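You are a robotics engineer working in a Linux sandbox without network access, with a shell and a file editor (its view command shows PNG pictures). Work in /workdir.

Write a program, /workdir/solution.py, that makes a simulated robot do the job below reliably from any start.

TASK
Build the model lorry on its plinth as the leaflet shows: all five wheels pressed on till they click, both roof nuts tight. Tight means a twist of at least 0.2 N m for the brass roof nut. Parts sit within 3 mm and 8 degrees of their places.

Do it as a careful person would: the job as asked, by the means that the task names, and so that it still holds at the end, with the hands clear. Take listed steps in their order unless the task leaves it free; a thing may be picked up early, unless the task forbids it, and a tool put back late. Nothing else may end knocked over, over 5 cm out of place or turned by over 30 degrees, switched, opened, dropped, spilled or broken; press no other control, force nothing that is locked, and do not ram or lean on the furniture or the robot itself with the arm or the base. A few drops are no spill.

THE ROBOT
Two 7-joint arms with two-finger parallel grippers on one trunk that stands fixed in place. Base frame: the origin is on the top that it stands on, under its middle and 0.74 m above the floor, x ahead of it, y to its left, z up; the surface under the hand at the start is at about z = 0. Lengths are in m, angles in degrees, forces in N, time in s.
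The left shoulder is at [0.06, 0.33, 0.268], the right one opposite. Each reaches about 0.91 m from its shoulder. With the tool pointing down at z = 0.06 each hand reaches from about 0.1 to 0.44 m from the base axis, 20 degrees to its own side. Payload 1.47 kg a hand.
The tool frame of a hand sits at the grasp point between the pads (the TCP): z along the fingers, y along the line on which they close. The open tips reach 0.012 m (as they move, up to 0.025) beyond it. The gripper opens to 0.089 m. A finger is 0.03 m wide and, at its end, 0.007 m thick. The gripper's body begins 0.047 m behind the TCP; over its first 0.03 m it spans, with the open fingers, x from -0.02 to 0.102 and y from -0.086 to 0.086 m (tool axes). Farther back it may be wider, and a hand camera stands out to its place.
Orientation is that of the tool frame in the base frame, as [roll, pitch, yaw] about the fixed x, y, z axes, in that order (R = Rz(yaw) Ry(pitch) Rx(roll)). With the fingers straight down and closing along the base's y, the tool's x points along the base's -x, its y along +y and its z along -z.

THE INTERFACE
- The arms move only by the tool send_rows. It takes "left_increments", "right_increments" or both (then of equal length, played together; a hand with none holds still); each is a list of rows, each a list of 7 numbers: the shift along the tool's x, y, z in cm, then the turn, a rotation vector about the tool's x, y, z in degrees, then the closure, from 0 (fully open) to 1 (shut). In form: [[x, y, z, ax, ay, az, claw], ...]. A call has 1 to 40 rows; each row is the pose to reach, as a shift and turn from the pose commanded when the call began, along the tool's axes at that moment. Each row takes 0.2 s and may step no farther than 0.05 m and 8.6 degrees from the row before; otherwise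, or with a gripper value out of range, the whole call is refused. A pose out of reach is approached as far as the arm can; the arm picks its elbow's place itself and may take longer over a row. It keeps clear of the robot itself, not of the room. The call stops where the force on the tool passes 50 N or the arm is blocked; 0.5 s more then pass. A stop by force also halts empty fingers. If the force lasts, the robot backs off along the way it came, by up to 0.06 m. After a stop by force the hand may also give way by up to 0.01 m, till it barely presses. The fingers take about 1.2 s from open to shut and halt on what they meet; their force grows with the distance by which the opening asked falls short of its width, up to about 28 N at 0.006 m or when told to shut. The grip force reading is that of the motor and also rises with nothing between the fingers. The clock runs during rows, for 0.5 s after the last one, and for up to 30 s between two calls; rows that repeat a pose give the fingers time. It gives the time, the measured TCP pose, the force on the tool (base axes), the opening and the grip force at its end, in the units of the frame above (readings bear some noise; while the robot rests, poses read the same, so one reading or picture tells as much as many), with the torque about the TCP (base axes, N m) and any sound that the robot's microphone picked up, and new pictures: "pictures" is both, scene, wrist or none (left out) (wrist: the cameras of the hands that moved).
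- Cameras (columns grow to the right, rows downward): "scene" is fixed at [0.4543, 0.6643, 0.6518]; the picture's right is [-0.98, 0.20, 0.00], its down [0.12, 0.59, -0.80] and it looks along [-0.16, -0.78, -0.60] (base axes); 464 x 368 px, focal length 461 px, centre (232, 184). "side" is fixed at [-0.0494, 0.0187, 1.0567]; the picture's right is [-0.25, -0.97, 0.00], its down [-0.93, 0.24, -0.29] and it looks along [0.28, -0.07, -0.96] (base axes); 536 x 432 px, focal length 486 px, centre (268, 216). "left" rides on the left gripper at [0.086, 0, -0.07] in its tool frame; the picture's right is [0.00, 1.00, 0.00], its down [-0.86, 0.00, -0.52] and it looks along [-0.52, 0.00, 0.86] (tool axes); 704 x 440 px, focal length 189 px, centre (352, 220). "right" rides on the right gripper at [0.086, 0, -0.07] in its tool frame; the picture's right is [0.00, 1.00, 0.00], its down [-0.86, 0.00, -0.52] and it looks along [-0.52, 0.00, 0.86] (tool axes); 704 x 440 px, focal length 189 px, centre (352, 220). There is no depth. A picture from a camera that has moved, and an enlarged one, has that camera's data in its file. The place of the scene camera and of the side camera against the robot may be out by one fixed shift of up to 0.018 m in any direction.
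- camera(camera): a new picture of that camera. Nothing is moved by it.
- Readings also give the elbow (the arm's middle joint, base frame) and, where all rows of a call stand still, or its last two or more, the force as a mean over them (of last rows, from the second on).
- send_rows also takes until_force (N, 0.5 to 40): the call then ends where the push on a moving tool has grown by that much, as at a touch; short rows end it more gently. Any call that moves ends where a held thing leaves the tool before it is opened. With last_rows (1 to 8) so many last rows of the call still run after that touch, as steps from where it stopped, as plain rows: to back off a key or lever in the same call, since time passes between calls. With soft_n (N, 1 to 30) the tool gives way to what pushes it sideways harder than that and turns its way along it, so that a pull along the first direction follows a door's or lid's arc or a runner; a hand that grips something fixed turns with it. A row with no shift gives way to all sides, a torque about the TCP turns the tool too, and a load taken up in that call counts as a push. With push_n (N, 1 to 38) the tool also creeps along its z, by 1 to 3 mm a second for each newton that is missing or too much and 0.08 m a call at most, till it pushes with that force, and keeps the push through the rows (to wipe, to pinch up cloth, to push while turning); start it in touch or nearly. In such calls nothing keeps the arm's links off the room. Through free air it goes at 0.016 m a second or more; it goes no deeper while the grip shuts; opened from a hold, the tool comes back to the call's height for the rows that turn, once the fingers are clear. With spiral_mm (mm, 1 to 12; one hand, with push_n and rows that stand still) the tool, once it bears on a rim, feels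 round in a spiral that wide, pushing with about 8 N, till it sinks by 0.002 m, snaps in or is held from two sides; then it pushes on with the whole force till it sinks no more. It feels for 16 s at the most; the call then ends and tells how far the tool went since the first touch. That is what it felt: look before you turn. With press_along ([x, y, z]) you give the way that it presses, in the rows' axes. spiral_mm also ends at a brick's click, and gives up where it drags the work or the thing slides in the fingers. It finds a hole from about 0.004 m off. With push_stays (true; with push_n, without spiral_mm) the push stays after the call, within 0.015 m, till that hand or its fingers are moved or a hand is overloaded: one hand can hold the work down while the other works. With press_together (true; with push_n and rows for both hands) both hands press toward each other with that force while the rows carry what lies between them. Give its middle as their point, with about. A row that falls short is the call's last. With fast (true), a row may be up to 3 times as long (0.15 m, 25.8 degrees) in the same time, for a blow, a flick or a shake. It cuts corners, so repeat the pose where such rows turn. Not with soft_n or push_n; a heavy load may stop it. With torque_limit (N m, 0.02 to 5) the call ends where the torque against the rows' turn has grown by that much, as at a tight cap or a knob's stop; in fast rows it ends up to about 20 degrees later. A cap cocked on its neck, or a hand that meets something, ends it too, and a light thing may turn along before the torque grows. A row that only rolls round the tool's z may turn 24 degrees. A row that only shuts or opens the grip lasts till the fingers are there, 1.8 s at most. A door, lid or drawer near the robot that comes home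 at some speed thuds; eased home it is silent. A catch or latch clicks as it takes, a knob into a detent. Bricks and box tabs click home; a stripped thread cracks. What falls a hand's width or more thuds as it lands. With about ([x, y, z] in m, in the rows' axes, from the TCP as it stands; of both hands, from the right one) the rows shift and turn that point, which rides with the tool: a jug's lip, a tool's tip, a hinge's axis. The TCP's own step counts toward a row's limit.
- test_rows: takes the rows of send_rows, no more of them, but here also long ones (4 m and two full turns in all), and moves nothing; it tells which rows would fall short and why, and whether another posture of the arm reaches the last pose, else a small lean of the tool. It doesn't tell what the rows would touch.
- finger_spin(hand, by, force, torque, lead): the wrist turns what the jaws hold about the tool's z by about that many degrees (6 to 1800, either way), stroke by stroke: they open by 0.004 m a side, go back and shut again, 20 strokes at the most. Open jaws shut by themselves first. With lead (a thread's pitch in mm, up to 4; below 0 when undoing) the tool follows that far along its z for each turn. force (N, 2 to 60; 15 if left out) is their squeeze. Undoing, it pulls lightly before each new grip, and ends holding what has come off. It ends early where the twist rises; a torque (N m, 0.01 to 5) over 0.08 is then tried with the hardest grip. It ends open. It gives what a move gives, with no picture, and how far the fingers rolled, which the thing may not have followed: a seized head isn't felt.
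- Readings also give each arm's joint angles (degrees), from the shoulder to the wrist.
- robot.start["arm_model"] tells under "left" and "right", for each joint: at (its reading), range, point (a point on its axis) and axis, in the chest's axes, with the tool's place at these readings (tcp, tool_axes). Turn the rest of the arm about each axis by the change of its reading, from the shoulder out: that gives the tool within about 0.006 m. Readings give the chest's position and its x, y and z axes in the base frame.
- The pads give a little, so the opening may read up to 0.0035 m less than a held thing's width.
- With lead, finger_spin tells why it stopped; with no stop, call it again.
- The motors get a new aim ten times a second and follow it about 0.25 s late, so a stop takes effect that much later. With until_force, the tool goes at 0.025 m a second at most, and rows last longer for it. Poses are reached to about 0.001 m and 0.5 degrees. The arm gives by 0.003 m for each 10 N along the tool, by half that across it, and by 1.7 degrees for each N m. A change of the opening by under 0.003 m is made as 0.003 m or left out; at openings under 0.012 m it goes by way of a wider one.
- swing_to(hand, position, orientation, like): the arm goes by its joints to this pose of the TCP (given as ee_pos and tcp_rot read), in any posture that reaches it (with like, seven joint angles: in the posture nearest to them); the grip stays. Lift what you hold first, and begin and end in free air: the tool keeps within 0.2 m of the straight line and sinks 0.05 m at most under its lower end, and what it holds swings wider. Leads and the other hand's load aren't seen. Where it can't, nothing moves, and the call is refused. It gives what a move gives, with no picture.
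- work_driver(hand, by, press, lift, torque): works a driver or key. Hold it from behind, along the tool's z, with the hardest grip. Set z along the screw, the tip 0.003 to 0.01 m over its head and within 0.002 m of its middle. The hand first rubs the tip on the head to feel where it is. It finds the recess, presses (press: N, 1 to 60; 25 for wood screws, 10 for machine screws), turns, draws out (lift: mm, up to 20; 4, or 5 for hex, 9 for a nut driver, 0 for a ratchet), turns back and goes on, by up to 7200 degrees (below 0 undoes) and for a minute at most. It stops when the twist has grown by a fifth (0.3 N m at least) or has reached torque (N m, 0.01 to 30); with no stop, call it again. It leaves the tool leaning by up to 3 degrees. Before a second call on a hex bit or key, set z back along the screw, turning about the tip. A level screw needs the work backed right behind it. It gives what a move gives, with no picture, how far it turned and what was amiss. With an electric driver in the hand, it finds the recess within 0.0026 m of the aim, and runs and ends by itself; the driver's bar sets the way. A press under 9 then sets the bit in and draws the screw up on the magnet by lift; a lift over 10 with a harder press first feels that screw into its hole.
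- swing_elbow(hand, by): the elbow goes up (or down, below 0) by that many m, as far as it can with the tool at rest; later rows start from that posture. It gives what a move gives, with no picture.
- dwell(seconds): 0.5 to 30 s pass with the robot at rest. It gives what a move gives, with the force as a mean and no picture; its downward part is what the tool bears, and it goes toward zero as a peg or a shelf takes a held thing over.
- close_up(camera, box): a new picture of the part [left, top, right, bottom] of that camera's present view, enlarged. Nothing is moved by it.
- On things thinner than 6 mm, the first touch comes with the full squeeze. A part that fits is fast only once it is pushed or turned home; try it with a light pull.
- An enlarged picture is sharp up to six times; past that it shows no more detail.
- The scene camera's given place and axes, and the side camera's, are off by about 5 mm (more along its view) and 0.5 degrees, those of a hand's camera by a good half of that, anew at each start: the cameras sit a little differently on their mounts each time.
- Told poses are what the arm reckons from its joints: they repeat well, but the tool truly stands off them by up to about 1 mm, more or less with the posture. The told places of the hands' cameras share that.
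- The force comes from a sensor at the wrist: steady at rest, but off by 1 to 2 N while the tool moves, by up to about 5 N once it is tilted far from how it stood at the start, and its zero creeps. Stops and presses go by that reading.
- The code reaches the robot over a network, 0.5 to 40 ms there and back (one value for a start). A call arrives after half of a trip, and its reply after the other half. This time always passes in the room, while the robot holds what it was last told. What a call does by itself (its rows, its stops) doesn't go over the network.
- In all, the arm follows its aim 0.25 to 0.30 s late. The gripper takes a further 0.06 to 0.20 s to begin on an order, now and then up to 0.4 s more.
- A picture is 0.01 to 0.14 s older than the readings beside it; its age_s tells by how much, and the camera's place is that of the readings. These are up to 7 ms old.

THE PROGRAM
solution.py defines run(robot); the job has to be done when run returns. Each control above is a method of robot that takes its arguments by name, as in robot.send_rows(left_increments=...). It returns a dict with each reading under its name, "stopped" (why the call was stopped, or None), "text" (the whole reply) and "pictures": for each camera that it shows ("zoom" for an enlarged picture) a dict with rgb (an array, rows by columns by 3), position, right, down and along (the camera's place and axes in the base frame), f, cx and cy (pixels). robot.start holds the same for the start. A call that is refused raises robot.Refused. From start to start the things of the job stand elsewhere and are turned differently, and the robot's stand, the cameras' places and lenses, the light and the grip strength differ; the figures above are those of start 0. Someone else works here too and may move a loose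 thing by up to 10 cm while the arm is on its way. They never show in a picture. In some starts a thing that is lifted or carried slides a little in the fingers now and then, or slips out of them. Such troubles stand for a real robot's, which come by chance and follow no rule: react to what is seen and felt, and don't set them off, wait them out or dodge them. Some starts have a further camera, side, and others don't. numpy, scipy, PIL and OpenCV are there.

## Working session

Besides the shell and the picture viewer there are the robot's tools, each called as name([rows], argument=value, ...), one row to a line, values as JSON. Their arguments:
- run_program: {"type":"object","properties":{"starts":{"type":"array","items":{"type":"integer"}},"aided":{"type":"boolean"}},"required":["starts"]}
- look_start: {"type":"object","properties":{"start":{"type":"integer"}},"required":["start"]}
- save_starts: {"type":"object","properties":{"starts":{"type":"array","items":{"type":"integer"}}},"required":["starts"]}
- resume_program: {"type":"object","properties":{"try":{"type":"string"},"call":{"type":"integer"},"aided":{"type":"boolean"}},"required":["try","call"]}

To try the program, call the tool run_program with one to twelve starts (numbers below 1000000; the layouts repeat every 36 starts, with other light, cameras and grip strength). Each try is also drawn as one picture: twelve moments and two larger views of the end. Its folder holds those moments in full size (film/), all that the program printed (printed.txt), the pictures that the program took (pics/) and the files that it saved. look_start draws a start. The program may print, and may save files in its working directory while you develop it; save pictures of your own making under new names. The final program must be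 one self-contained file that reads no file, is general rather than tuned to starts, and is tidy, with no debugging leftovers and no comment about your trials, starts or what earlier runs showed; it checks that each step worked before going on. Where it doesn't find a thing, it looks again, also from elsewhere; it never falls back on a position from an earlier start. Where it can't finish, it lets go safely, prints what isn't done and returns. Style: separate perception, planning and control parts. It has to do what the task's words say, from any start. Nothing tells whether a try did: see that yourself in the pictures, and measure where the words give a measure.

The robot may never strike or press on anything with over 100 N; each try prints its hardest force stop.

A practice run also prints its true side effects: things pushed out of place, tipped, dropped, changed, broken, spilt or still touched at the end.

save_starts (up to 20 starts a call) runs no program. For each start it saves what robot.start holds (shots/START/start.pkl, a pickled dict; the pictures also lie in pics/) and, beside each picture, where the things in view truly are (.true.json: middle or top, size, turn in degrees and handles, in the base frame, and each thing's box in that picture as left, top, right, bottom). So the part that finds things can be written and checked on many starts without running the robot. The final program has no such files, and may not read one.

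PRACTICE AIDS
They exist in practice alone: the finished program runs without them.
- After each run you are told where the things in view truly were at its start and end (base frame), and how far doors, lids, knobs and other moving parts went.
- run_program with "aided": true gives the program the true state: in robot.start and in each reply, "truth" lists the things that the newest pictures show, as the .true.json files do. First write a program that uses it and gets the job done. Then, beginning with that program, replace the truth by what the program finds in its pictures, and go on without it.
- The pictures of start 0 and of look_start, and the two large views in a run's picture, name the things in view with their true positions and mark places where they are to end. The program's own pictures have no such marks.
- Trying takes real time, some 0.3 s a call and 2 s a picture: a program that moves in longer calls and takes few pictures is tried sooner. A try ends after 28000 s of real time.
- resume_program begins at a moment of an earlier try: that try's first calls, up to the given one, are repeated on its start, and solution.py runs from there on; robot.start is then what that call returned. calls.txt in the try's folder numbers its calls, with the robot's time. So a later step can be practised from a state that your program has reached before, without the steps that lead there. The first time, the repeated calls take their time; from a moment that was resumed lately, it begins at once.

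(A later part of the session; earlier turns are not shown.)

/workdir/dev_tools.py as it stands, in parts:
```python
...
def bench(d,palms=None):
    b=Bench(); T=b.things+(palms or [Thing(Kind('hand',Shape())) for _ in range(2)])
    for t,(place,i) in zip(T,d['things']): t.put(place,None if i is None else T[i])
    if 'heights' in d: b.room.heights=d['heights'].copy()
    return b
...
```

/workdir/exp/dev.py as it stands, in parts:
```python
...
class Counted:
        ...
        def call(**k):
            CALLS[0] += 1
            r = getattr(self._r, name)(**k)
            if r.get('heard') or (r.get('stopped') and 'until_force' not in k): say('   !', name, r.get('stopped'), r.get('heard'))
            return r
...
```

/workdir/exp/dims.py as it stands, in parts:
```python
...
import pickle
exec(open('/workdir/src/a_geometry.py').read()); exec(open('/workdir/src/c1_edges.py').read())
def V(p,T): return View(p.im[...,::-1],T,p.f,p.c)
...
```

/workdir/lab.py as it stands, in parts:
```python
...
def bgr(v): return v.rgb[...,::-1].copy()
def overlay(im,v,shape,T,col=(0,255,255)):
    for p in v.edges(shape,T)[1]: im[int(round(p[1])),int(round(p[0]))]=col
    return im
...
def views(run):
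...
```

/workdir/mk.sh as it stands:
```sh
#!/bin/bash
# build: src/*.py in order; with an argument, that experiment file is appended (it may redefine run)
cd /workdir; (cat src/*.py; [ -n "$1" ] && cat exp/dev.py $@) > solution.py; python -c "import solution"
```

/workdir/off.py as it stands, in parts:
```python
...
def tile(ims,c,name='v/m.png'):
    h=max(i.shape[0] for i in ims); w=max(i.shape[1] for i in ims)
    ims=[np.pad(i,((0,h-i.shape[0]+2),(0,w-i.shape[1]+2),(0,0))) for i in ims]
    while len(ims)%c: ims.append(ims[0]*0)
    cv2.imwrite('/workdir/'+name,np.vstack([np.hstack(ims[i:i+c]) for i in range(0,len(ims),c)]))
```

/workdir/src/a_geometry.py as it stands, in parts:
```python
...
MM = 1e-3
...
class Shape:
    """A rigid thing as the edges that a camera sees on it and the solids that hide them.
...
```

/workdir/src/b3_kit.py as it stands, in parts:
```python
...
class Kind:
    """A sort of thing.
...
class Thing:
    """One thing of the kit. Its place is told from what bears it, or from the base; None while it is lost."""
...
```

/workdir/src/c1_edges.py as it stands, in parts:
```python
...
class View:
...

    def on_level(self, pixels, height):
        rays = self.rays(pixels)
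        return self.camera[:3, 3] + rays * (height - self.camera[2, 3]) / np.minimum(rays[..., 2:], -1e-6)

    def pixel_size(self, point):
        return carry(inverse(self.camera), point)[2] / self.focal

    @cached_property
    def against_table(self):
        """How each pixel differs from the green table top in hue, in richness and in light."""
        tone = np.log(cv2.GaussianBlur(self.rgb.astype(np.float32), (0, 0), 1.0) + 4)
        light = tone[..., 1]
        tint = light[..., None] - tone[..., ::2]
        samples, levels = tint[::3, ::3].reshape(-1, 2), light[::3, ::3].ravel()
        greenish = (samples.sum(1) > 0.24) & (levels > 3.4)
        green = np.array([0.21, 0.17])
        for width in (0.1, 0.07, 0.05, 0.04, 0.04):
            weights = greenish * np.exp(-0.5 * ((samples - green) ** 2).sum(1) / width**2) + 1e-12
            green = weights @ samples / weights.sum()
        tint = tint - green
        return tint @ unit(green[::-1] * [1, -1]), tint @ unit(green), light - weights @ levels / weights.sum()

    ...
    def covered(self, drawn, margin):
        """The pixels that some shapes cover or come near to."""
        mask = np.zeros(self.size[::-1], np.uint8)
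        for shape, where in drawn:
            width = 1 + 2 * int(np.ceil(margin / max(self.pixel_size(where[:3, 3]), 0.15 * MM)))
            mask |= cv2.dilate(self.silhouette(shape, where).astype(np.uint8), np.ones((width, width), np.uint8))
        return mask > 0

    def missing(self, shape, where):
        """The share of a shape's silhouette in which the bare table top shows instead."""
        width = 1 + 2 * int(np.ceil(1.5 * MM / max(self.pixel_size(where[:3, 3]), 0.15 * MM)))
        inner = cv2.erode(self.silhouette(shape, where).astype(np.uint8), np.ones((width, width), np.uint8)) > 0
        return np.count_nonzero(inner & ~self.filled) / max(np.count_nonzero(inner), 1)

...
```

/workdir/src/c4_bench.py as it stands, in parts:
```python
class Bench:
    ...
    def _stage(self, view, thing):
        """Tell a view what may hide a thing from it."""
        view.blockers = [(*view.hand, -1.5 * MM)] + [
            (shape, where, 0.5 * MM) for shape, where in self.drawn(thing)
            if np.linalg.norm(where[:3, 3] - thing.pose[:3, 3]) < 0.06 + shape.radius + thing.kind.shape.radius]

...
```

```bash
cd /workdir && cat exp/dev.py dev_tools.py lab.py exp/feas.py exp/why.py exp/j2.py; cat runs/018_start0/log.txt | tail -40
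```

```text
import pickle, time, os, glob
np.set_printoptions(precision=2, suppress=True, linewidth=170)
VIEWS, STATES, LOG, CALLS = [], {}, open('log.txt', 'w'), [0]
RESUME = None
def say(*a):
    print(CALLS[0], *a, file=LOG, flush=True)
_view0 = Arm._view
def _logged(self, picture):
    v = _view0(self, picture)
    VIEWS.append(dict(clock=self.reading['clock'], side=self.side, tool=self.tool, opening=self.opening, mount=self.mount, call=CALLS[0],
                      f=v.focal, centre=v.centre, sum=int(picture['rgb'][::7, ::7].sum()), posture=self.posture, state=snapshot(B[0], False) if B else None))
    pickle.dump(VIEWS, open('views.pkl', 'wb'))
    return v
Arm._view = _logged
B = []
def snapshot(b, full=True):
    T = b.bench.things + [a.palm for a in sorted(b.arms, key=lambda a: a.side)]
    d = dict(things=[(t.place, T.index(t.bearer) if t.bearer else None) for t in T], fitted={LEAFLET.index(s): T.index(t) for s, t in b.fitted.items()})
    if full:
        d.update(heights=b.bench.room.heights.copy(), arms={a.side: dict(reading={k: v for k, v in a.reading.items() if k != 'pictures'}, aim=a.aim, claw=a.claw, mount=a.mount, calibrated=a.calibrated) for a in b.arms}, first=b.arms[0].side)
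    return d
def restore(b, d):
    T = b.bench.things + [a.palm for a in sorted(b.arms, key=lambda a: a.side)]
    for t, (place, i) in zip(T, d['things']): t.put(place, None if i is None else T[i])
    b.fitted.update({LEAFLET[s]: T[t] for s, t in d['fitted'].items()})
    if 'heights' in d:
        b.bench.room.heights = d['heights'].copy(); b.bench.room.settle()
        for a in b.arms: a.__dict__.update(d['arms'][a.side])
        b.arms.sort(key=lambda a: a.side != d['first'])
def tw(t): return np.r_[t[:3] / MM, t[3:] / DEG].round(1)
def trace(tag, *a):
    if tag == 'measure': say('  measure', a[0].kind.name, 'support %.2f missing %.3f' % (a[1].support, a[2]), tw(np.r_[a[1].pose[:3, 3] - a[0].pose[:3, 3], to_twist(a[1].pose @ inverse(a[0].pose))[3:]]))
    elif tag == 'identify':
        r = sorted(((round(float(f.support), 2), t.kind.name) for t, f in a[0].items()), reverse=True)[:2]
        if r and r[0][0] > .2: say('  identify', r)
    elif tag == 'mount': say('mount', tw(to_twist(inverse(CAMERA) @ a[0].pose)), round(a[0].support, 2))
    elif tag == 'plan': say('  plan', a[2].arm.side, 'w %.1f' % (a[1].width / MM), 'lean %.0f' % (np.arccos(-a[1].tool[2, 2]) / DEG), (a[2].above / DEG).round(), round(a[2].merit, 2))
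    elif tag == 'grip': say('  grip %.1f (%.1f)' % (a[0].opening / MM, a[1].width / MM), a[0].reading[a[0].side + '_gripper_force'])
    elif tag in ('inserted', 'released', 'pressed'): say(' ', tag, tw(a[1]), 'F', a[0].force, a[0].reading['stopped'], a[0].clicked)
    elif tag == 'squeezed': say('  squeezed %.1f' % (a[0].opening / MM), a[0].clicked, a[0].force, a[0].reading[a[0].side + '_gripper_force'])
    elif tag == 'spun': say('  spun', a[0].tool[:3, 3] / MM, a[0].torque, a[1]['stopped'], a[1]['text'][:400])
    elif tag == 'step':
        say('STEP', LEAFLET.index(a[1]), a[1].kind.name, 'clock', a[0].arms[0].reading['clock'], 'real %.0f' % (time.time() - T0))
        STATES[CALLS[0]] = snapshot(a[0]); pickle.dump(STATES, open('states.pkl', 'wb'))
    else: say(' ', tag, *a)
T0 = time.time()
class Counted:
    def __init__(self, robot, start): self._r = robot; self.start = start; self.Refused = robot.Refused
    def __getattr__(self, name):
        def call(**k):
            CALLS[0] += 1
            r = getattr(self._r, name)(**k)
            if r.get('heard') or (r.get('stopped') and 'until_force' not in k): say('   !', name, r.get('stopped'), r.get('heard'))
            return r
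        return call
def run(robot):
    import traceback
    start = robot.start
    if RESUME:
        folder, call = RESUME; CALLS[0] = call
        start = pickle.load(open(glob.glob(f'/workdir/runs/{folder}/**/first.pkl', recursive=True)[0], 'rb'))
    pickle.dump(start, open('first.pkl', 'wb'))
    b = Builder(Counted(robot, start)); B.append(b)
    if RESUME: restore(b, pickle.load(open(glob.glob(f'/workdir/runs/{folder}/**/states.pkl', recursive=True)[0], 'rb'))[call])
    try: (main if 'main' in globals() else Builder.build)(b)
    except Exception:
        say(traceback.format_exc()); print(traceback.format_exc()[-300:])
    STATES['end'] = snapshot(b); pickle.dump(STATES, open('states.pkl', 'wb'))
    say('END real %.0f' % (time.time() - T0), 'fitted', len(b.fitted)); print('fitted', len(b.fitted))
from lab import *
def states(run): return pickle.load(open(glob.glob(f'/workdir/runs/{run}/**/states.pkl',recursive=True)[0],'rb'))
def bench(d,palms=None):
    b=Bench(); T=b.things+(palms or [Thing(Kind('hand',Shape())) for _ in range(2)])
    for t,(place,i) in zip(T,d['things']): t.put(place,None if i is None else T[i])
    if 'heights' in d: b.room.heights=d['heights'].copy()
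    return b
def builder(run,key='end'):
    class R:
        start=pickle.load(open(glob.glob(f'/workdir/runs/{run}/**/first.pkl',recursive=True)[0],'rb'))
    b=Builder(R); d=states(run)[key]
    T=b.bench.things+[a.palm for a in b.arms]
    for t,(place,i) in zip(T,d['things']): t.put(place,None if i is None else T[i])
    b.fitted.update({LEAFLET[s]:T[t] for s,t in d['fitted'].items()})
    b.bench.room.heights=d['heights'].copy(); b.bench.room.settle()
    for a in b.arms: a.__dict__.update(d['arms'][a.side])
    b.arms.sort(key=lambda a:a.side!=d['first'])
    return b
def from_truth(i):
    class R: start=start(i)
    b=Builder(R); t=truth(i); B=b.bench
    def get(n): return [x for x in t if n in x['name']]
    def put(kind,c,yaw,k=0):
        th=B.all(kind)[k]; Rm=turn(Z,yaw*DEG); m=Rm@kind.shape.middle; th.put(pose([c[0]-m[0],c[1]-m[1],0],Rm)@kind.upright)
    for n,kind in (('chassis',CHASSIS),('clockwork',CLOCKWORK),('bonnet',BONNET),('radiator',RADIATOR),('seat',SEAT),('cab roof',ROOF),('bed',BED),('steering',STEERING_WHEEL),('nut',NUT)):
        x=get(n)[0]; put(kind,x['centre'],x['yaw'])
    put(NUT,[.35,-.1],0,1); B.all(NUT)[1].put(None)
    w=get('lorry wheel'); put(WHEEL_RACK,np.mean([x['centre'] for x in w],0),w[0]['yaw'])
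    s=get('board'); c=np.mean([x['centre'] for x in s],0); d=np.subtract(get('tailboard')[0]['centre'],c); put(BOARD_RACK,c,np.arctan2(d[1],d[0])/DEG-90)
    return b
"""offline helpers on top of the built solution"""
import sys,glob,json,pickle,time,re,os,importlib
sys.path.insert(0,'/workdir')
import numpy as np, cv2
from solution import *
from off import tile, truth
np.set_printoptions(precision=4,suppress=True,linewidth=170)
def load(f,opening=FULL_OPENING):
    j=json.load(open(f[:-3]+'json')); im=cv2.imread(f)[...,::-1].copy()
    cam=pose(j['position'],straighten(np.transpose([j['right'],j['down'],j['along']])))
    v=View(im,cam,j['f'],(j['cx']-.5,j['cy']-.5),(draw_hand(opening),cam@inverse(CAMERA))); v.name=f.split('/')[-1][:-4]; return v
def files(run,pat='*'):
    return sorted([f for f in glob.glob(f'/workdir/runs/{run}/pics/{pat}.png') if not re.search('scene|side',f.split('/')[-1])],key=lambda f:int(f.split('/')[-1].split('_')[0]))
def bgr(v): return v.rgb[...,::-1].copy()
def overlay(im,v,shape,T,col=(0,255,255)):
    for p in v.edges(shape,T)[1]: im[int(round(p[1])),int(round(p[0]))]=col
    return im
def start(i): return pickle.load(open(f'/workdir/shots/{i%36}/start.pkl','rb'))
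def views(run):
    L=pickle.load(open(glob.glob(f'/workdir/runs/{run}/**/views.pkl',recursive=True)[0],'rb')); ims={}
    for f in files(run):
        im=cv2.imread(f)[...,::-1].copy(); ims[int(im[::7,::7].sum())]=(f,im)
    out=[]
    for d in L:
        if d['sum'] not in ims: continue
        f,im=ims[d['sum']]; v=View(im,d['tool']@d['mount'],d['f'],d['centre'],(draw_hand(d['opening']),d['tool'])); v.name=f.split('/')[-1][:-4]; v.d=d; out.append(v)
    return out
from lab import *
import dev_tools as D
def check(b,tag):
    out=[]; t0=time.time(); bad=0
    for i,step in enumerate(LEAFLET):
        if step in b.fitted: continue
        parts=[t for t in b.bench.all(step.kind) if t not in b.fitted.values()]
        part=parts[0]
        if part.place is None: part.put(b.bench.all(NUT)[0].first)
        part.first=part.pose
        p=b.planner.transfer(part,b.seat(step,step.short*MM),b.arms)
        if p: g,s=p; out.append(s.arm.side[0]+('%.0f'%(np.arccos(min(1,-g.tool[2,2]))/DEG)).replace('0','',1 if g.tool[2,2]<-.999 else 0)+('f' if abs(s.above[4])>2 else '')); b.arms.sort(key=lambda a:a is not s.arm)
        else:
            can=lambda f:''.join(a.side[0] for a in b.arms if any(f(a,g) for l in (Planner.LEANS if part.kind is not NUT else [0]) for g in part.kind.grasps(l)))
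            out.append('[%s pick:%s put:%s]'%(step.kind.name[:6],can(lambda a,g:b.planner.picking(a,part,g)),can(lambda a,g:b.planner.placing(a,part,g,b.seat(step,step.short*MM)))))
        if step.kind is WHEEL and not b.planner.squeezing(step,b.chassis,b.arms): out.append('[SQ]')
        part.put(step.seat(),b.bearer(step)); b.fitted[step]=part
    print(tag,' '.join(out),'%.0fs'%(time.time()-t0),flush=True)
for a in sys.argv[1:]:
    check(D.from_truth(int(a)) if a.isdigit() else D.builder(a),a)
from lab import *
import dev_tools as D
names={k.name.split()[0]:k for k in (WHEEL,CLOCKWORK,BONNET,NUT,STEERING_WHEEL,SIDEBOARD,RADIATOR)}
for arg in sys.argv[1:]:
    i,n,k=arg.split(':'); b=D.from_truth(int(i)) if i.isdigit() else D.builder(i); part=b.bench.all(names[n])[int(k)]; P=b.planner
    print(arg,part.middle[:2].round(3),'yaw',round(heading(part.pose)/DEG),'feet',np.linalg.norm(FEET-part.middle*[1,1,0],axis=1).round(2))
    pts=b.bench.surface(part.middle,part)
    for a in b.arms:
        res=[]
        for lean in P.LEANS:
            G=list(part.kind.grasps(lean)); tools=[part.pose@t@g.tool for g in G for t in part.kind.twins]; W=[g.width for g in G for t in part.kind.twins]
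            fits=np.array([P.hand_fits(t,(w,max(w+.01,.013)),pts) for t,w in zip(tools,W)]); best=(-999,-999)
            for st in Chain.STYLES:
                q,room=a.chain.solve(np.array([(t,overhead(t)) for t in tools]).reshape(-1,4,4),st); c=P.clearance(a,q).reshape(-1,2); r=room.reshape(-1,2).min(1)
                for j in np.flatnonzero(fits&(r>P.JOINT_ROOM)): best=max(best,tuple(np.round(c[j]*1000).astype(int).tolist()),key=min)
            res.append(f'{lean/DEG:.0f}:{fits.sum()}{best if best[0]>-999 else ""}')
        print('  ',a.side,*res)
import re
RESUME=('018_start0',34)
def main(b):
    R,L=sorted(b.arms,key=lambda a:a.side!='right'); robot=b.robot
    def probe(pts,w):
        rows=[]
        for p in pts:
            t=to_twist(inverse(R.aim)@pose(p,R.aim[:3,:3])); rows.append([*(t[:3]*100),*(t[3:]/DEG),1-w/FULL_OPENING])
        x=robot.test_rows(right_increments=[list(map(float,r)) for r in rows])['text']
        m=re.search(r'\(row (\d+): (.*?); short by ([\d.]+)',x)
        return '%3.0f%s'%((np.linalg.norm((pts[int(m[1])-1]-L.chain.foot)[:2])+float(m[3]))*1000,'' if 'other arm' in m[2] else '?') if m else 'ok'
    d=turn(Z,-70*DEG)@X
    for j1 in (-70,20,110):
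        b.fly(R,R.chain.solve([pose([.35,-.1,.3],hand_down(0))])[0][0])
        L.swing(np.r_[j1*DEG*.5,Chain.PARKED[1:]]) if j1==-70 else L.swing(np.r_[(j1-45)*DEG,Chain.PARKED[1:]])
        L.swing(np.r_[j1*DEG,-35*DEG,0,35*DEG,0,30*DEG,0] if j1==-70 else np.r_[j1*DEG,Chain.PARKED[1:]])
        for yaw in ((-70,20,-25,110) if j1==20 else (-70,20)):
            b.fly(R,R.chain.solve([pose(L.chain.foot+.3*d+.22*Z,hand_down(yaw*DEG))])[0][0])
            for w in ((.013,.05) if yaw==20 else (.05,)):
                R.grip(w)
                say('J1',j1,'yaw rel',yaw+70,'w',w,[probe([L.chain.foot+r*d+z*Z for r in np.arange(.24,.06,-.01)],w) for z in (.03,.1,.16,.21)])
        if j1==-70: L.swing(np.r_[-35*DEG,Chain.PARKED[1:]])
    L.swing(np.r_[55*DEG,Chain.PARKED[1:]]); L.swing(Chain.PARKED)
    part=b.bench.all(SIDEBOARD)[1]; arm,g=b.fetch(part,LEAFLET[11]) if 0 else (R,next(SIDEBOARD.grasps(0)))
    st=b.planner.picking(R,part,g); b.travel(st); R.grip(.013); b.go(R,overhead(st.tool,.09)); b.go(R,st.tool,until_force=4); R.grip(0); f=R.force
    for k in range(4):
        s=R.move(shifted(R.aim,[0,-.004,0]),stride=.002,until_force=12); say('drag',s,R.force-f)
        if s: break
    R.grip(.013); R.move(overhead(R.aim))
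    T=b.chassis.pose@pose([.02,0,-.012+tip_reach(.0635)],hand_down(0)); st=b.planner.stands(R,[T,T@pose(rotation=turn(Z,np.pi))])[0]
    b.travel(st); R.grip(.076); b.go(R,overhead(st.tool,.14)); b.go(R,st.tool,until_force=4); f=R.force; R.grip(0); say('deck',R.opening)
    R.move(shifted(R.aim,.01*Z),stride=.003); R.stay(3); say('weight',R.force-f,R.torque)
    R.move(pose(R.aim[:3,3]+[.065,0,0],turn(Z,-35*DEG)@R.aim[:3,:3]),stride=.01); R.move(shifted(R.aim,-.01*Z),stride=.003); R.grip(.076); R.move(overhead(R.aim))
4 mount [-1.2 -3.5  0.4 -0.   0.   0.1] 0.94
6   identify [(0.71, 'chassis'), (0.0, 'wheel rack')]
7   identify [(0.53, 'wheel rack'), (0.09, 'load bed')]
8   identify [(0.68, 'clockwork unit'), (0.17, 'seat')]
8   identify [(0.67, 'bonnet'), (0.1, 'seat')]
9   identify [(0.57, 'seat'), (0.1, 'radiator')]
10   identify [(0.6, 'radiator'), (0.0, 'roof')]
15   identify [(0.48, 'steering wheel'), (0.0, 'roof')]
21   identify [(0.65, 'board rack'), (0.12, 'load bed')]
25 mount [-1.6 -1.6  1.5 -0.   0.1  0.3] 0.95
27   identify [(0.82, 'load bed'), (0.17, 'roof')]
28   identify [(0.49, 'nut'), (0.0, 'roof')]
29   identify [(0.59, 'roof'), (0.0, 'nut')]
30   identify [(0.58, 'nut')]
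34 STEP 0 wheel clock 34.9 real 80
34 Traceback (most recent call last):
  File "solution.py", line 1629, in run
    try: (main if 'main' in globals() else Builder.build)(b)
         ~~~~~~~~~~~~~~~~~~~~~~~~~~~~~~~~~~~~~~~~~~~~~~~~^^^
  File "solution.py", line 1556, in build
    self.carry_out(step)
    ~~~~~~~~~~~~~~^^^^^^
  File "solution.py", line 1544, in carry_out
    arm, grasp = self.fetch(part, step)
                 ~~~~~~~~~~^^^^^^^^^^^^
  File "solution.py", line 1415, in fetch
    raise Setback(f"no way to bring the {part.kind.name}")
<run_path>.Setback: no way to bring the wheel

34 END real 85 fitted 0
```

View /workdir/start0/pics/000_side.png

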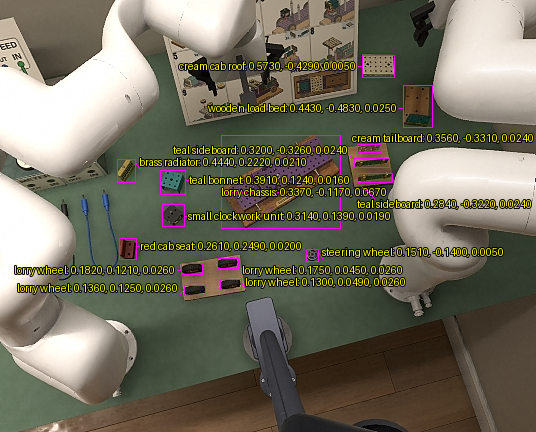

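View /workdir/v/leaf.png

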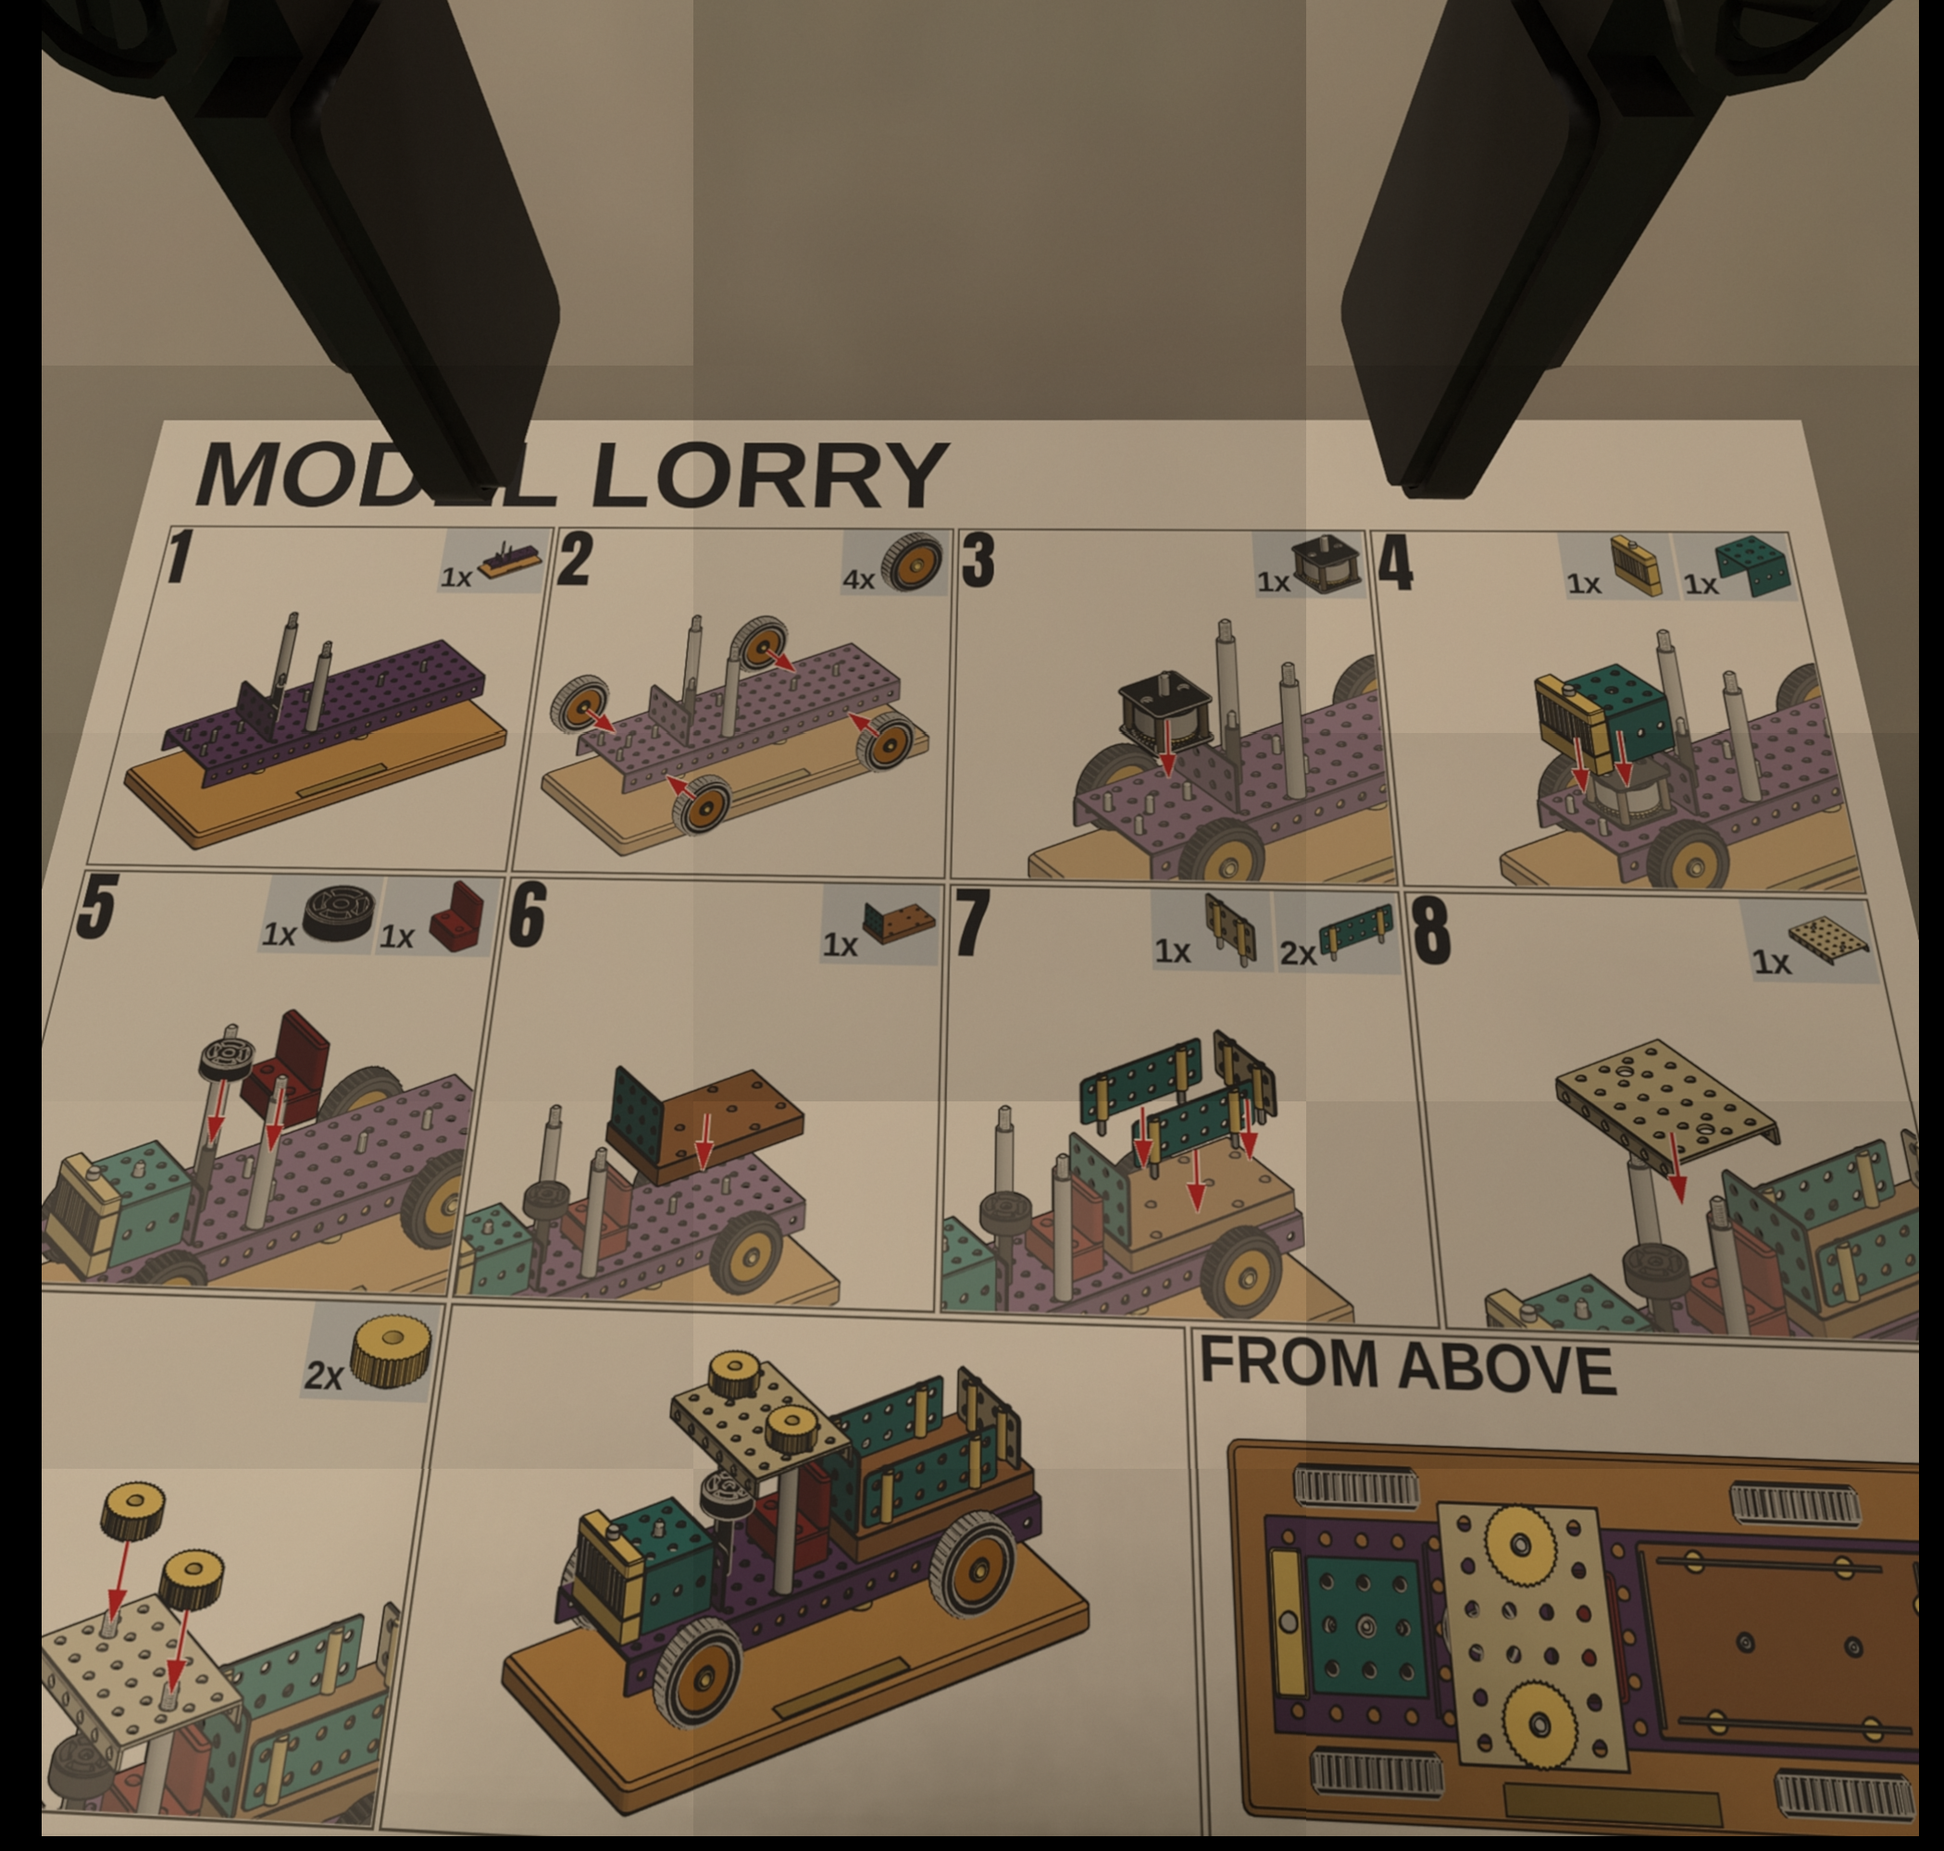

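```bash
cd /workdir && echo "RESUME=('018_start0',34)" > exp/j3.py && ./mk.sh exp/j3.py && OMP_NUM_THREADS=1 python -m exp.feas 018_start0
```

```text
018_start0 r r r l l r30 r rf r r r rf r r [nut pick: put:rl] r 15s
```

resume_program(try="018_start0", call=34)

```text
start 0: the program ran to its end; ended at 55 s after 14 calls; force stops 0; side effects: lorry wheel0 is still touched; picture: runs/020_start0/film.png
truly, at the start (base frame, m): lorry chassis middle [0.337, -0.117, 0.067], turned -72.0 degrees; small clockwork unit middle [0.314, 0.139, 0.019], turned -55.0 degrees; teal bonnet middle [0.391, 0.124, 0.016], turned 150.0 degrees; brass radiator middle [0.444, 0.222, 0.021], turned 47.0 degrees; red cab seat middle [0.261, 0.249, 0.02], turned 74.0 degrees; cream cab roof middle [0.573, -0.429, 0.005], turned 75.0 degrees; wooden load bed middle [0.443, -0.483, 0.025], turned -22.0 degrees; teal sideboard middle [0.284, -0.322, 0.024], turned -97.0 degrees; teal sideboard middle [0.32, -0.326, 0.024], turned -97.0 degrees; cream tailboard middle [0.356, -0.331, 0.024], turned -97.0 degrees; lorry wheel middle [0.136, 0.125, 0.026], turned -95.0 degrees; lorry wheel middle [0.13, 0.049, 0.026], turned -95.0 degrees; lorry wheel middle [0.182, 0.121, 0.026], turned -95.0 degrees; lorry wheel middle [0.175, 0.045, 0.026], turned -95.0 degrees; steering wheel middle [0.151, -0.14, 0.005], turned 17.0 degrees; brass roof nut middle [0.274, -0.514, 0.007], turned -177.0 degrees
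truly, at the end (base frame, m): lorry chassis middle [0.337, -0.117, 0.067], turned -72.0 degrees; small clockwork unit middle [0.314, 0.139, 0.019], turned -55.0 degrees; teal bonnet middle [0.391, 0.124, 0.016], turned 150.0 degrees; brass radiator middle [0.444, 0.222, 0.021], turned 47.0 degrees; red cab seat middle [0.261, 0.249, 0.02], turned 74.0 degrees; cream cab roof middle [0.573, -0.429, 0.005], turned 75.0 degrees; wooden load bed middle [0.443, -0.483, 0.025], turned -22.0 degrees; teal sideboard middle [0.284, -0.322, 0.024], turned -97.0 degrees; teal sideboard middle [0.32, -0.326, 0.024], turned -97.0 degrees; cream tailboard middle [0.356, -0.331, 0.024], turned -97.0 degrees; lorry wheel middle [0.252, -0.057, 0.045], turned -72.0 degrees; lorry wheel middle [0.13, 0.049, 0.026], turned -95.0 degrees; lorry wheel middle [0.182, 0.121, 0.026], turned -95.0 degrees; lorry wheel middle [0.175, 0.045, 0.026], turned -95.0 degrees; steering wheel middle [0.151, -0.14, 0.005], turned 17.0 degrees; brass roof nut middle [0.274, -0.514, 0.007], turned -177.0 degrees
t, grasp, step)
    ~~~~~~~~~~~~~^^^^^^^^^^^^^^^^^^^^^^^^
  File "solution.py", line 1480, in set_down
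    self.sight(arm, step, part)
    ~~~~~~~~~~^^^^^^^^^^^^^^^^^
  File "solution.py", line 1461, in sight
    raise Setback("the chassis is not there")
<run_path>.Setback: the chassis is not there

fitted 0
```

```bash
cd /workdir && cat runs/020_start0/log.txt 2>/dev/null || find runs/020_start0 -name log.txt | xargs cat; ls runs/020_start0 runs/020_start0/pics; cat runs/020_start0/calls.txt | tail -16; cat off.py mont.py
```

```text
34 STEP 0 wheel clock 34.9 real 1
34   plan right w 43.3 lean 0 [ 82.  -1.   0. 121.   0.  60. -94.] 2.0
38   measure wheel support 0.60 missing 0.000 [ 1.4  0.4 -0.3  0.   0.2 -0.1]
41   grip 43.6 (43.3) 27.2
45   measure wheel support 0.72 missing 0.000 [ 0.8  0.2  0.4 -0.   0.  -0.1]
45   measure chassis support 0.75 missing 0.000 [ 0.4 -0.2 -0.1 -0.1  0.1 -0.2]
48   measure wheel support 0.63 missing 0.000 [-0.2 -0.1  0.1 -0.1  0.2 -0.1]
48   measure chassis support 0.63 missing 0.135 [ 0.4  0.3  0.4  0.1 -0.2  0.3]
48 Traceback (most recent call last):
  File "solution.py", line 1635, in run
    try: (main if 'main' in globals() else Builder.build)(b)
         ~~~~~~~~~~~~~~~~~~~~~~~~~~~~~~~~~~~~~~~~~~~~~~~~^^^
  File "solution.py", line 1562, in build
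    self.carry_out(step)
    ~~~~~~~~~~~~~~^^^^^^
  File "solution.py", line 1551, in carry_out
    self.set_down(arm, part, grasp, step)
    ~~~~~~~~~~~~~^^^^^^^^^^^^^^^^^^^^^^^^
  File "solution.py", line 1480, in set_down
    self.sight(arm, step, part)
    ~~~~~~~~~~^^^^^^^^^^^^^^^^^
  File "solution.py", line 1461, in sight
    raise Setback("the chassis is not there")
<run_path>.Setback: the chassis is not there

48 END real 36 fitted 0
runs/020_start0:
calls.txt
film
film.png
first.pkl
log.txt
pics
printed.txt
solution.py
states.pkl
views.pkl

runs/020_start0/pics:
042_right.json
042_right.png
047_zoom.json
047_zoom.png
056_zoom.json
056_zoom.png
059_zoom.json
059_zoom.png
33 34.9 s swing_to
34 34.9 s camera
35 39.1 s swing_to
36 40.1 s send_rows
37 41.4 s send_rows
38 41.4 s close_up
39 42.6 s send_rows
40 45.3 s send_rows
41 46.9 s send_rows
42 48.1 s send_rows
43 49.7 s send_rows
44 51.4 s swing_to
45 51.5 s close_up
46 52.6 s send_rows
47 54.7 s send_rows
48 54.8 s close_up
import numpy as np, cv2, json, glob
from scipy.spatial.transform import Rotation as Rot
from scipy.optimize import least_squares
np.set_printoptions(precision=4,suppress=True,linewidth=160)
def pose(p,R):
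    T=np.eye(4); T[:3,:3]=R; T[:3,3]=p; return T
def Rz(a): return Rot.from_euler('z',a,degrees=True).as_matrix()
def twist(x): return pose(x[:3],Rot.from_rotvec(x[3:6]).as_matrix())
class Pic:
    def __init__(s,f):
        j=json.load(open(f[:-3]+'json')); s.name=f.split('/')[-1][:-4]; s.im=cv2.imread(f)
        R=np.array([j['right'],j['down'],j['along']]).T
        U,_,V=np.linalg.svd(R); s.T=pose(j['position'],U@V); s.f=j['f']; s.c=np.array([j['cx'],j['cy']])-0.5
    def proj(s,P,T=None):
        T=s.T if T is None else T
        q=(np.asarray(P,float)-T[:3,3])@T[:3,:3]
        return s.c+s.f*q[...,:2]/q[...,2:]
    def ray(s,uv,T=None):
        T=s.T if T is None else T
        uv=np.asarray(uv,float); d=np.concatenate([(uv-s.c)/s.f,np.ones(uv.shape[:-1]+(1,))],-1)
        return d@T[:3,:3].T
    def onz(s,uv,z,T=None):
        T=s.T if T is None else T
        d=s.ray(uv,T); return T[:3,3]+d*((z-T[2,3])/d[...,2:])
def pics(run):
    d=glob.glob(f'/workdir/runs/{run:03d}_*')[0]
    return [Pic(f) for f in sorted(glob.glob(d+'/pics/*.png'),key=lambda f:int(f.split('/')[-1].split('_')[0])) if not f.split('/')[-1].startswith('000')]
def truth(i):
    th={}
    for f in sorted(glob.glob(f'/workdir/shots/{i}/pics/*.true.json')):
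        for t in json.load(open(f))['things']:
            th[(t['name'],tuple(t['centre']))]=t
    return list(th.values())
def rect(p,O,U,V,ur,vr,s,T=None,step=10,gamma=0.7):
    """picture p drawn on plane O+u*U+v*V (mm ranges), s px/mm; v up"""
    u=np.arange(ur[0],ur[1],1/s); v=np.arange(vr[1],vr[0],-1/s)
    P=np.asarray(O,float)+u[None,:,None]*np.asarray(U)/1000+v[:,None,None]*np.asarray(V)/1000
    uv=p.proj(P,T).astype(np.float32); im=cv2.remap(p.im,uv[...,0],uv[...,1],cv2.INTER_CUBIC)
    im=(255*(im/255.)**gamma).astype(np.uint8); g=im.copy()
    for a in range(int(np.ceil(ur[0]/step))*step,int(ur[1]),step):
        x=int(round((a-ur[0])*s)); cv2.line(g,(x,0),(x,len(v)),(255,255,0),1); cv2.putText(im,str(a),(x+1,10),0,0.33,(0,255,255)); cv2.putText(g,str(a),(x+1,10),0,0.33,(0,255,255))
    for a in range(int(np.ceil(vr[0]/step))*step,int(vr[1]),step):
        y=int(round((vr[1]-a)*s)); cv2.line(g,(0,y),(len(u),y),(255,255,0),1); cv2.putText(im,str(a),(1,y-1),0,0.33,(0,255,255)); cv2.putText(g,str(a),(1,y-1),0,0.33,(0,255,255))
    return cv2.addWeighted(im,0.7,g,0.3,0)
def tile(ims,c,name='v/m.png'):
    h=max(i.shape[0] for i in ims); w=max(i.shape[1] for i in ims)
    ims=[np.pad(i,((0,h-i.shape[0]+2),(0,w-i.shape[1]+2),(0,0))) for i in ims]
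    while len(ims)%c: ims.append(ims[0]*0)
    cv2.imwrite('/workdir/'+name,np.vstack([np.hstack(ims[i:i+c]) for i in range(0,len(ims),c)]))
import sys,glob,cv2,numpy as np
# mont.py run first count cols [scale]
run=glob.glob(f'runs/{int(sys.argv[1]):03d}_*')[0]
fs=[f for f in sorted(glob.glob(run+'/pics/*.png'),key=lambda f:int(f.split('/')[-1].split('_')[0])) if not f.split('/')[-1].startswith('000')]
a,n,c=map(int,sys.argv[2:5]); sc=float(sys.argv[5]) if len(sys.argv)>5 else 1
ims=[]
for f in fs[a:a+n]:
    im=cv2.resize(cv2.imread(f),(704,440)); 
    im=(255*(im/255.)**0.75).astype(np.uint8)
    im=cv2.resize(im,None,fx=sc,fy=sc,interpolation=cv2.INTER_AREA)
    cv2.putText(im,f.split('/')[-1][:-4],(3,14),0,0.5,(0,255,255),1); ims.append(im)
while len(ims)%c: ims.append(ims[0]*0)
cv2.imwrite('v/m.png',np.vstack([np.hstack(ims[i:i+c]) for i in range(0,len(ims),c)])); print(len(fs))
```

```bash
cd /workdir && cat > exp/show.py <<'EOF'
"""show.py run call.. : the pictures of those calls with the state that held AFTER measuring (next view's state) or before (-b)"""
from lab import *
import dev_tools as D
args=[a for a in sys.argv[1:] if not a.startswith('-')]; run=args[0]; calls=[int(a) for a in args[1:]]
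V=views(run); ims=[]
for v in V:
    if calls and v.d['call'] not in calls: continue
    im=(255*(bgr(v)/255.)**.75).astype(np.uint8)
    if '-n' not in sys.argv:
        palms=[Thing(Kind('hand',Shape())) for _ in range(2)]; b=D.bench(v.d['state'],palms)
        for t in b.placed:
            b._stage(v,t); overlay(im,v,t.kind.shape,t.pose)
    if '-m' in sys.argv: im[~v.filled]//=3
    cv2.putText(im,str(v.d['call']),(3,14),0,.5,(0,255,255)); ims.append(im)
tile(ims,2 if len(ims)>1 else 1)
EOF
python -m exp.show 020_start0 -m
```

```text
(no output)
```

View /workdir/v/m.png

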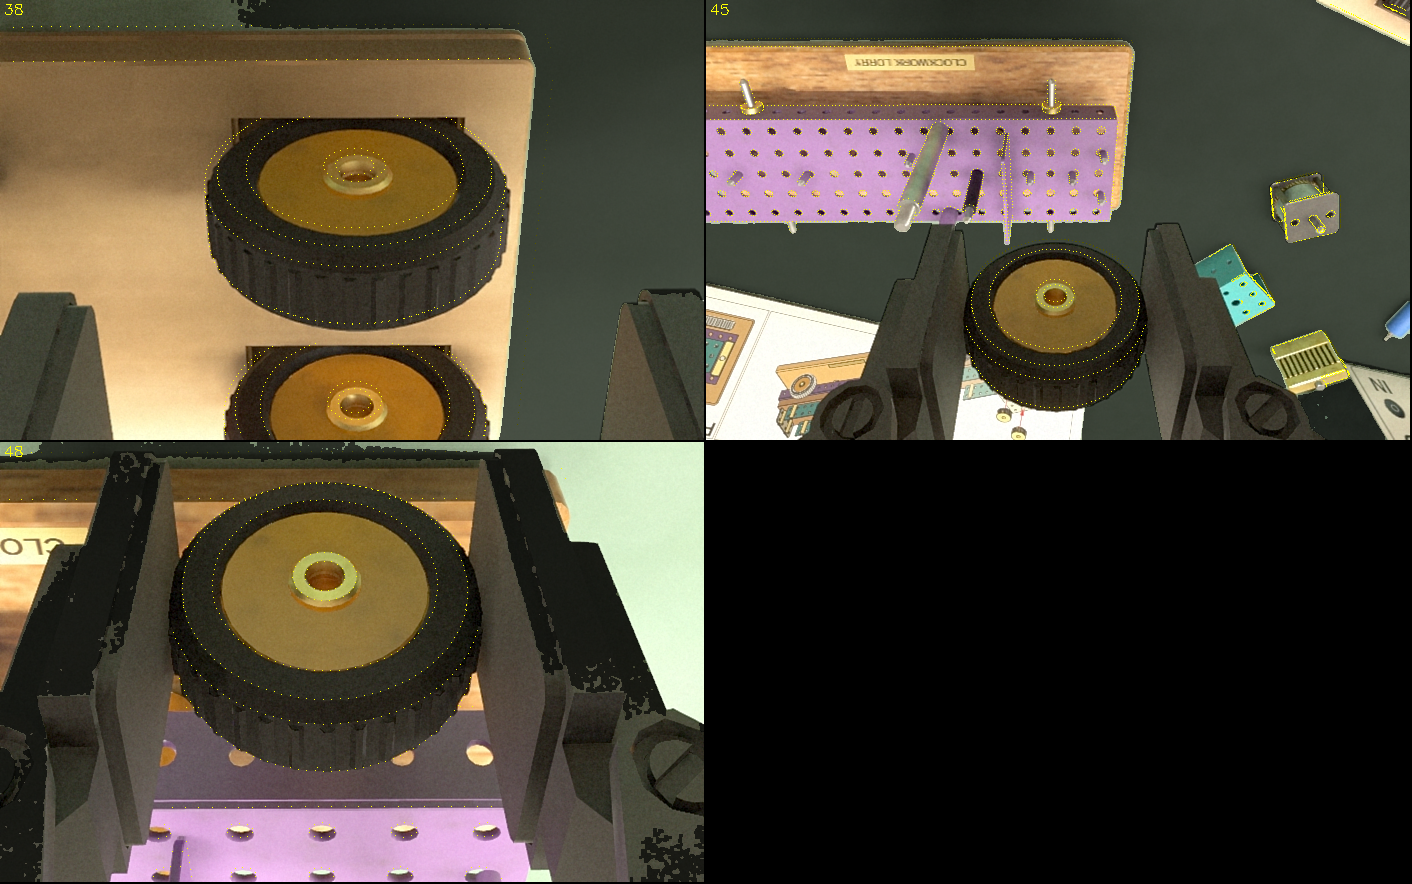

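```bash
cd /workdir && python - <<'EOF'
import re
p='src/c1_edges.py'; s=open(p).read()
s=s.replace("""        greenish = (samples.sum(1) > 0.24) & (levels > 3.4)
""","""        greenish = (samples.sum(1) > 0.24) & (levels > 3.4) & ~self.fingers[::3, ::3].ravel()
""")
s=s.replace("""    @cached_property
    def against_table(self):""","""    @cached_property
    def fingers(self):
        \"\"\"Which pixels the hand itself may take up.\"\"\"
        return self.covered([self.hand], 3 * MM)

    @cached_property
    def against_table(self):""")
s=s.replace("""        return np.count_nonzero(inner & ~self.filled) / max(np.count_nonzero(inner), 1)""","""        return np.count_nonzero(inner & ~self.filled & ~self.fingers) / max(np.count_nonzero(inner), 1)""")
open(p,'w').write(s)
EOF
./mk.sh exp/j3.py
```

```text
(no output)
```

resume_program(try="018_start0", call=34)

```text
start 0: the program ran to its end; ended at 342 s after 213 calls; force stops 0; side effects: lorry steering is still touched; picture: runs/021_start0/film.png
truly, at the start (base frame, m): lorry chassis middle [0.337, -0.117, 0.067], turned -72.0 degrees; small clockwork unit middle [0.314, 0.139, 0.019], turned -55.0 degrees; teal bonnet middle [0.391, 0.124, 0.016], turned 150.0 degrees; brass radiator middle [0.444, 0.222, 0.021], turned 47.0 degrees; red cab seat middle [0.261, 0.249, 0.02], turned 74.0 degrees; cream cab roof middle [0.573, -0.429, 0.005], turned 75.0 degrees; wooden load bed middle [0.443, -0.483, 0.025], turned -22.0 degrees; teal sideboard middle [0.284, -0.322, 0.024], turned -97.0 degrees; teal sideboard middle [0.32, -0.326, 0.024], turned -97.0 degrees; cream tailboard middle [0.356, -0.331, 0.024], turned -97.0 degrees; lorry wheel middle [0.136, 0.125, 0.026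], turned -95.0 degrees; lorry wheel middle [0.13, 0.049, 0.026], turned -95.0 degrees; lorry wheel middle [0.182, 0.121, 0.026], turned -95.0 degrees; lorry wheel middle [0.175, 0.045, 0.026], turned -95.0 degrees; steering wheel middle [0.151, -0.14, 0.005], turned 17.0 degrees; brass roof nut middle [0.274, -0.514, 0.007], turned -177.0 degrees
truly, at the end (base frame, m): lorry chassis middle [0.337, -0.117, 0.067], turned -73.0 degrees; small clockwork unit middle [0.313, -0.037, 0.075], turned -73.0 degrees; teal bonnet middle [0.313, -0.037, 0.072], turned 107.0 degrees; brass radiator middle [0.305, -0.013, 0.077], turned -73.0 degrees; red cab seat middle [0.261, 0.249, 0.02], turned 74.0 degrees; cream cab roof middle [0.573, -0.429, 0.005], turned 75.0 degrees; wooden load bed middle [0.443, -0.483, 0.025], turned -22.0 degrees; teal sideboard middle [0.284, -0.322, 0.024], turned -97.0 degrees; teal sideboard middle [0.32, -0.326, 0.024], turned -97.0 degrees; cream tailboard middle [0.356, -0.331, 0.024], turned -97.0 degrees; lorry wheel middle [0.273, -0.05, 0.045], turned -73.0 degrees; lorry wheel middle [0.318, -0.196, 0.045], turned -73.0 degrees; lorry wheel middle [0.352, -0.026, 0.045], turned 107.0 degrees; lorry wheel middle [0.397, -0.172, 0.045], turned 107.0 degrees; steering wheel middle [0.152, -0.14, 0.188], turned 16.0 degrees; brass roof nut middle [0.274, -0.514, 0.007], turned -177.0 degrees
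    self.travel(stand)
    ~~~~~~~~~~~^^^^^^^
  File "solution.py", line 1394, in travel
    self.fly(stand.arm, stand.above)
    ~~~~~~~~^^^^^^^^^^^^^^^^^^^^^^^^
  File "solution.py", line 1384, in fly
    raise Setback(f"no way for the {arm.side} arm")
<run_path>.Setback: no way for the right arm

fitted 7
```

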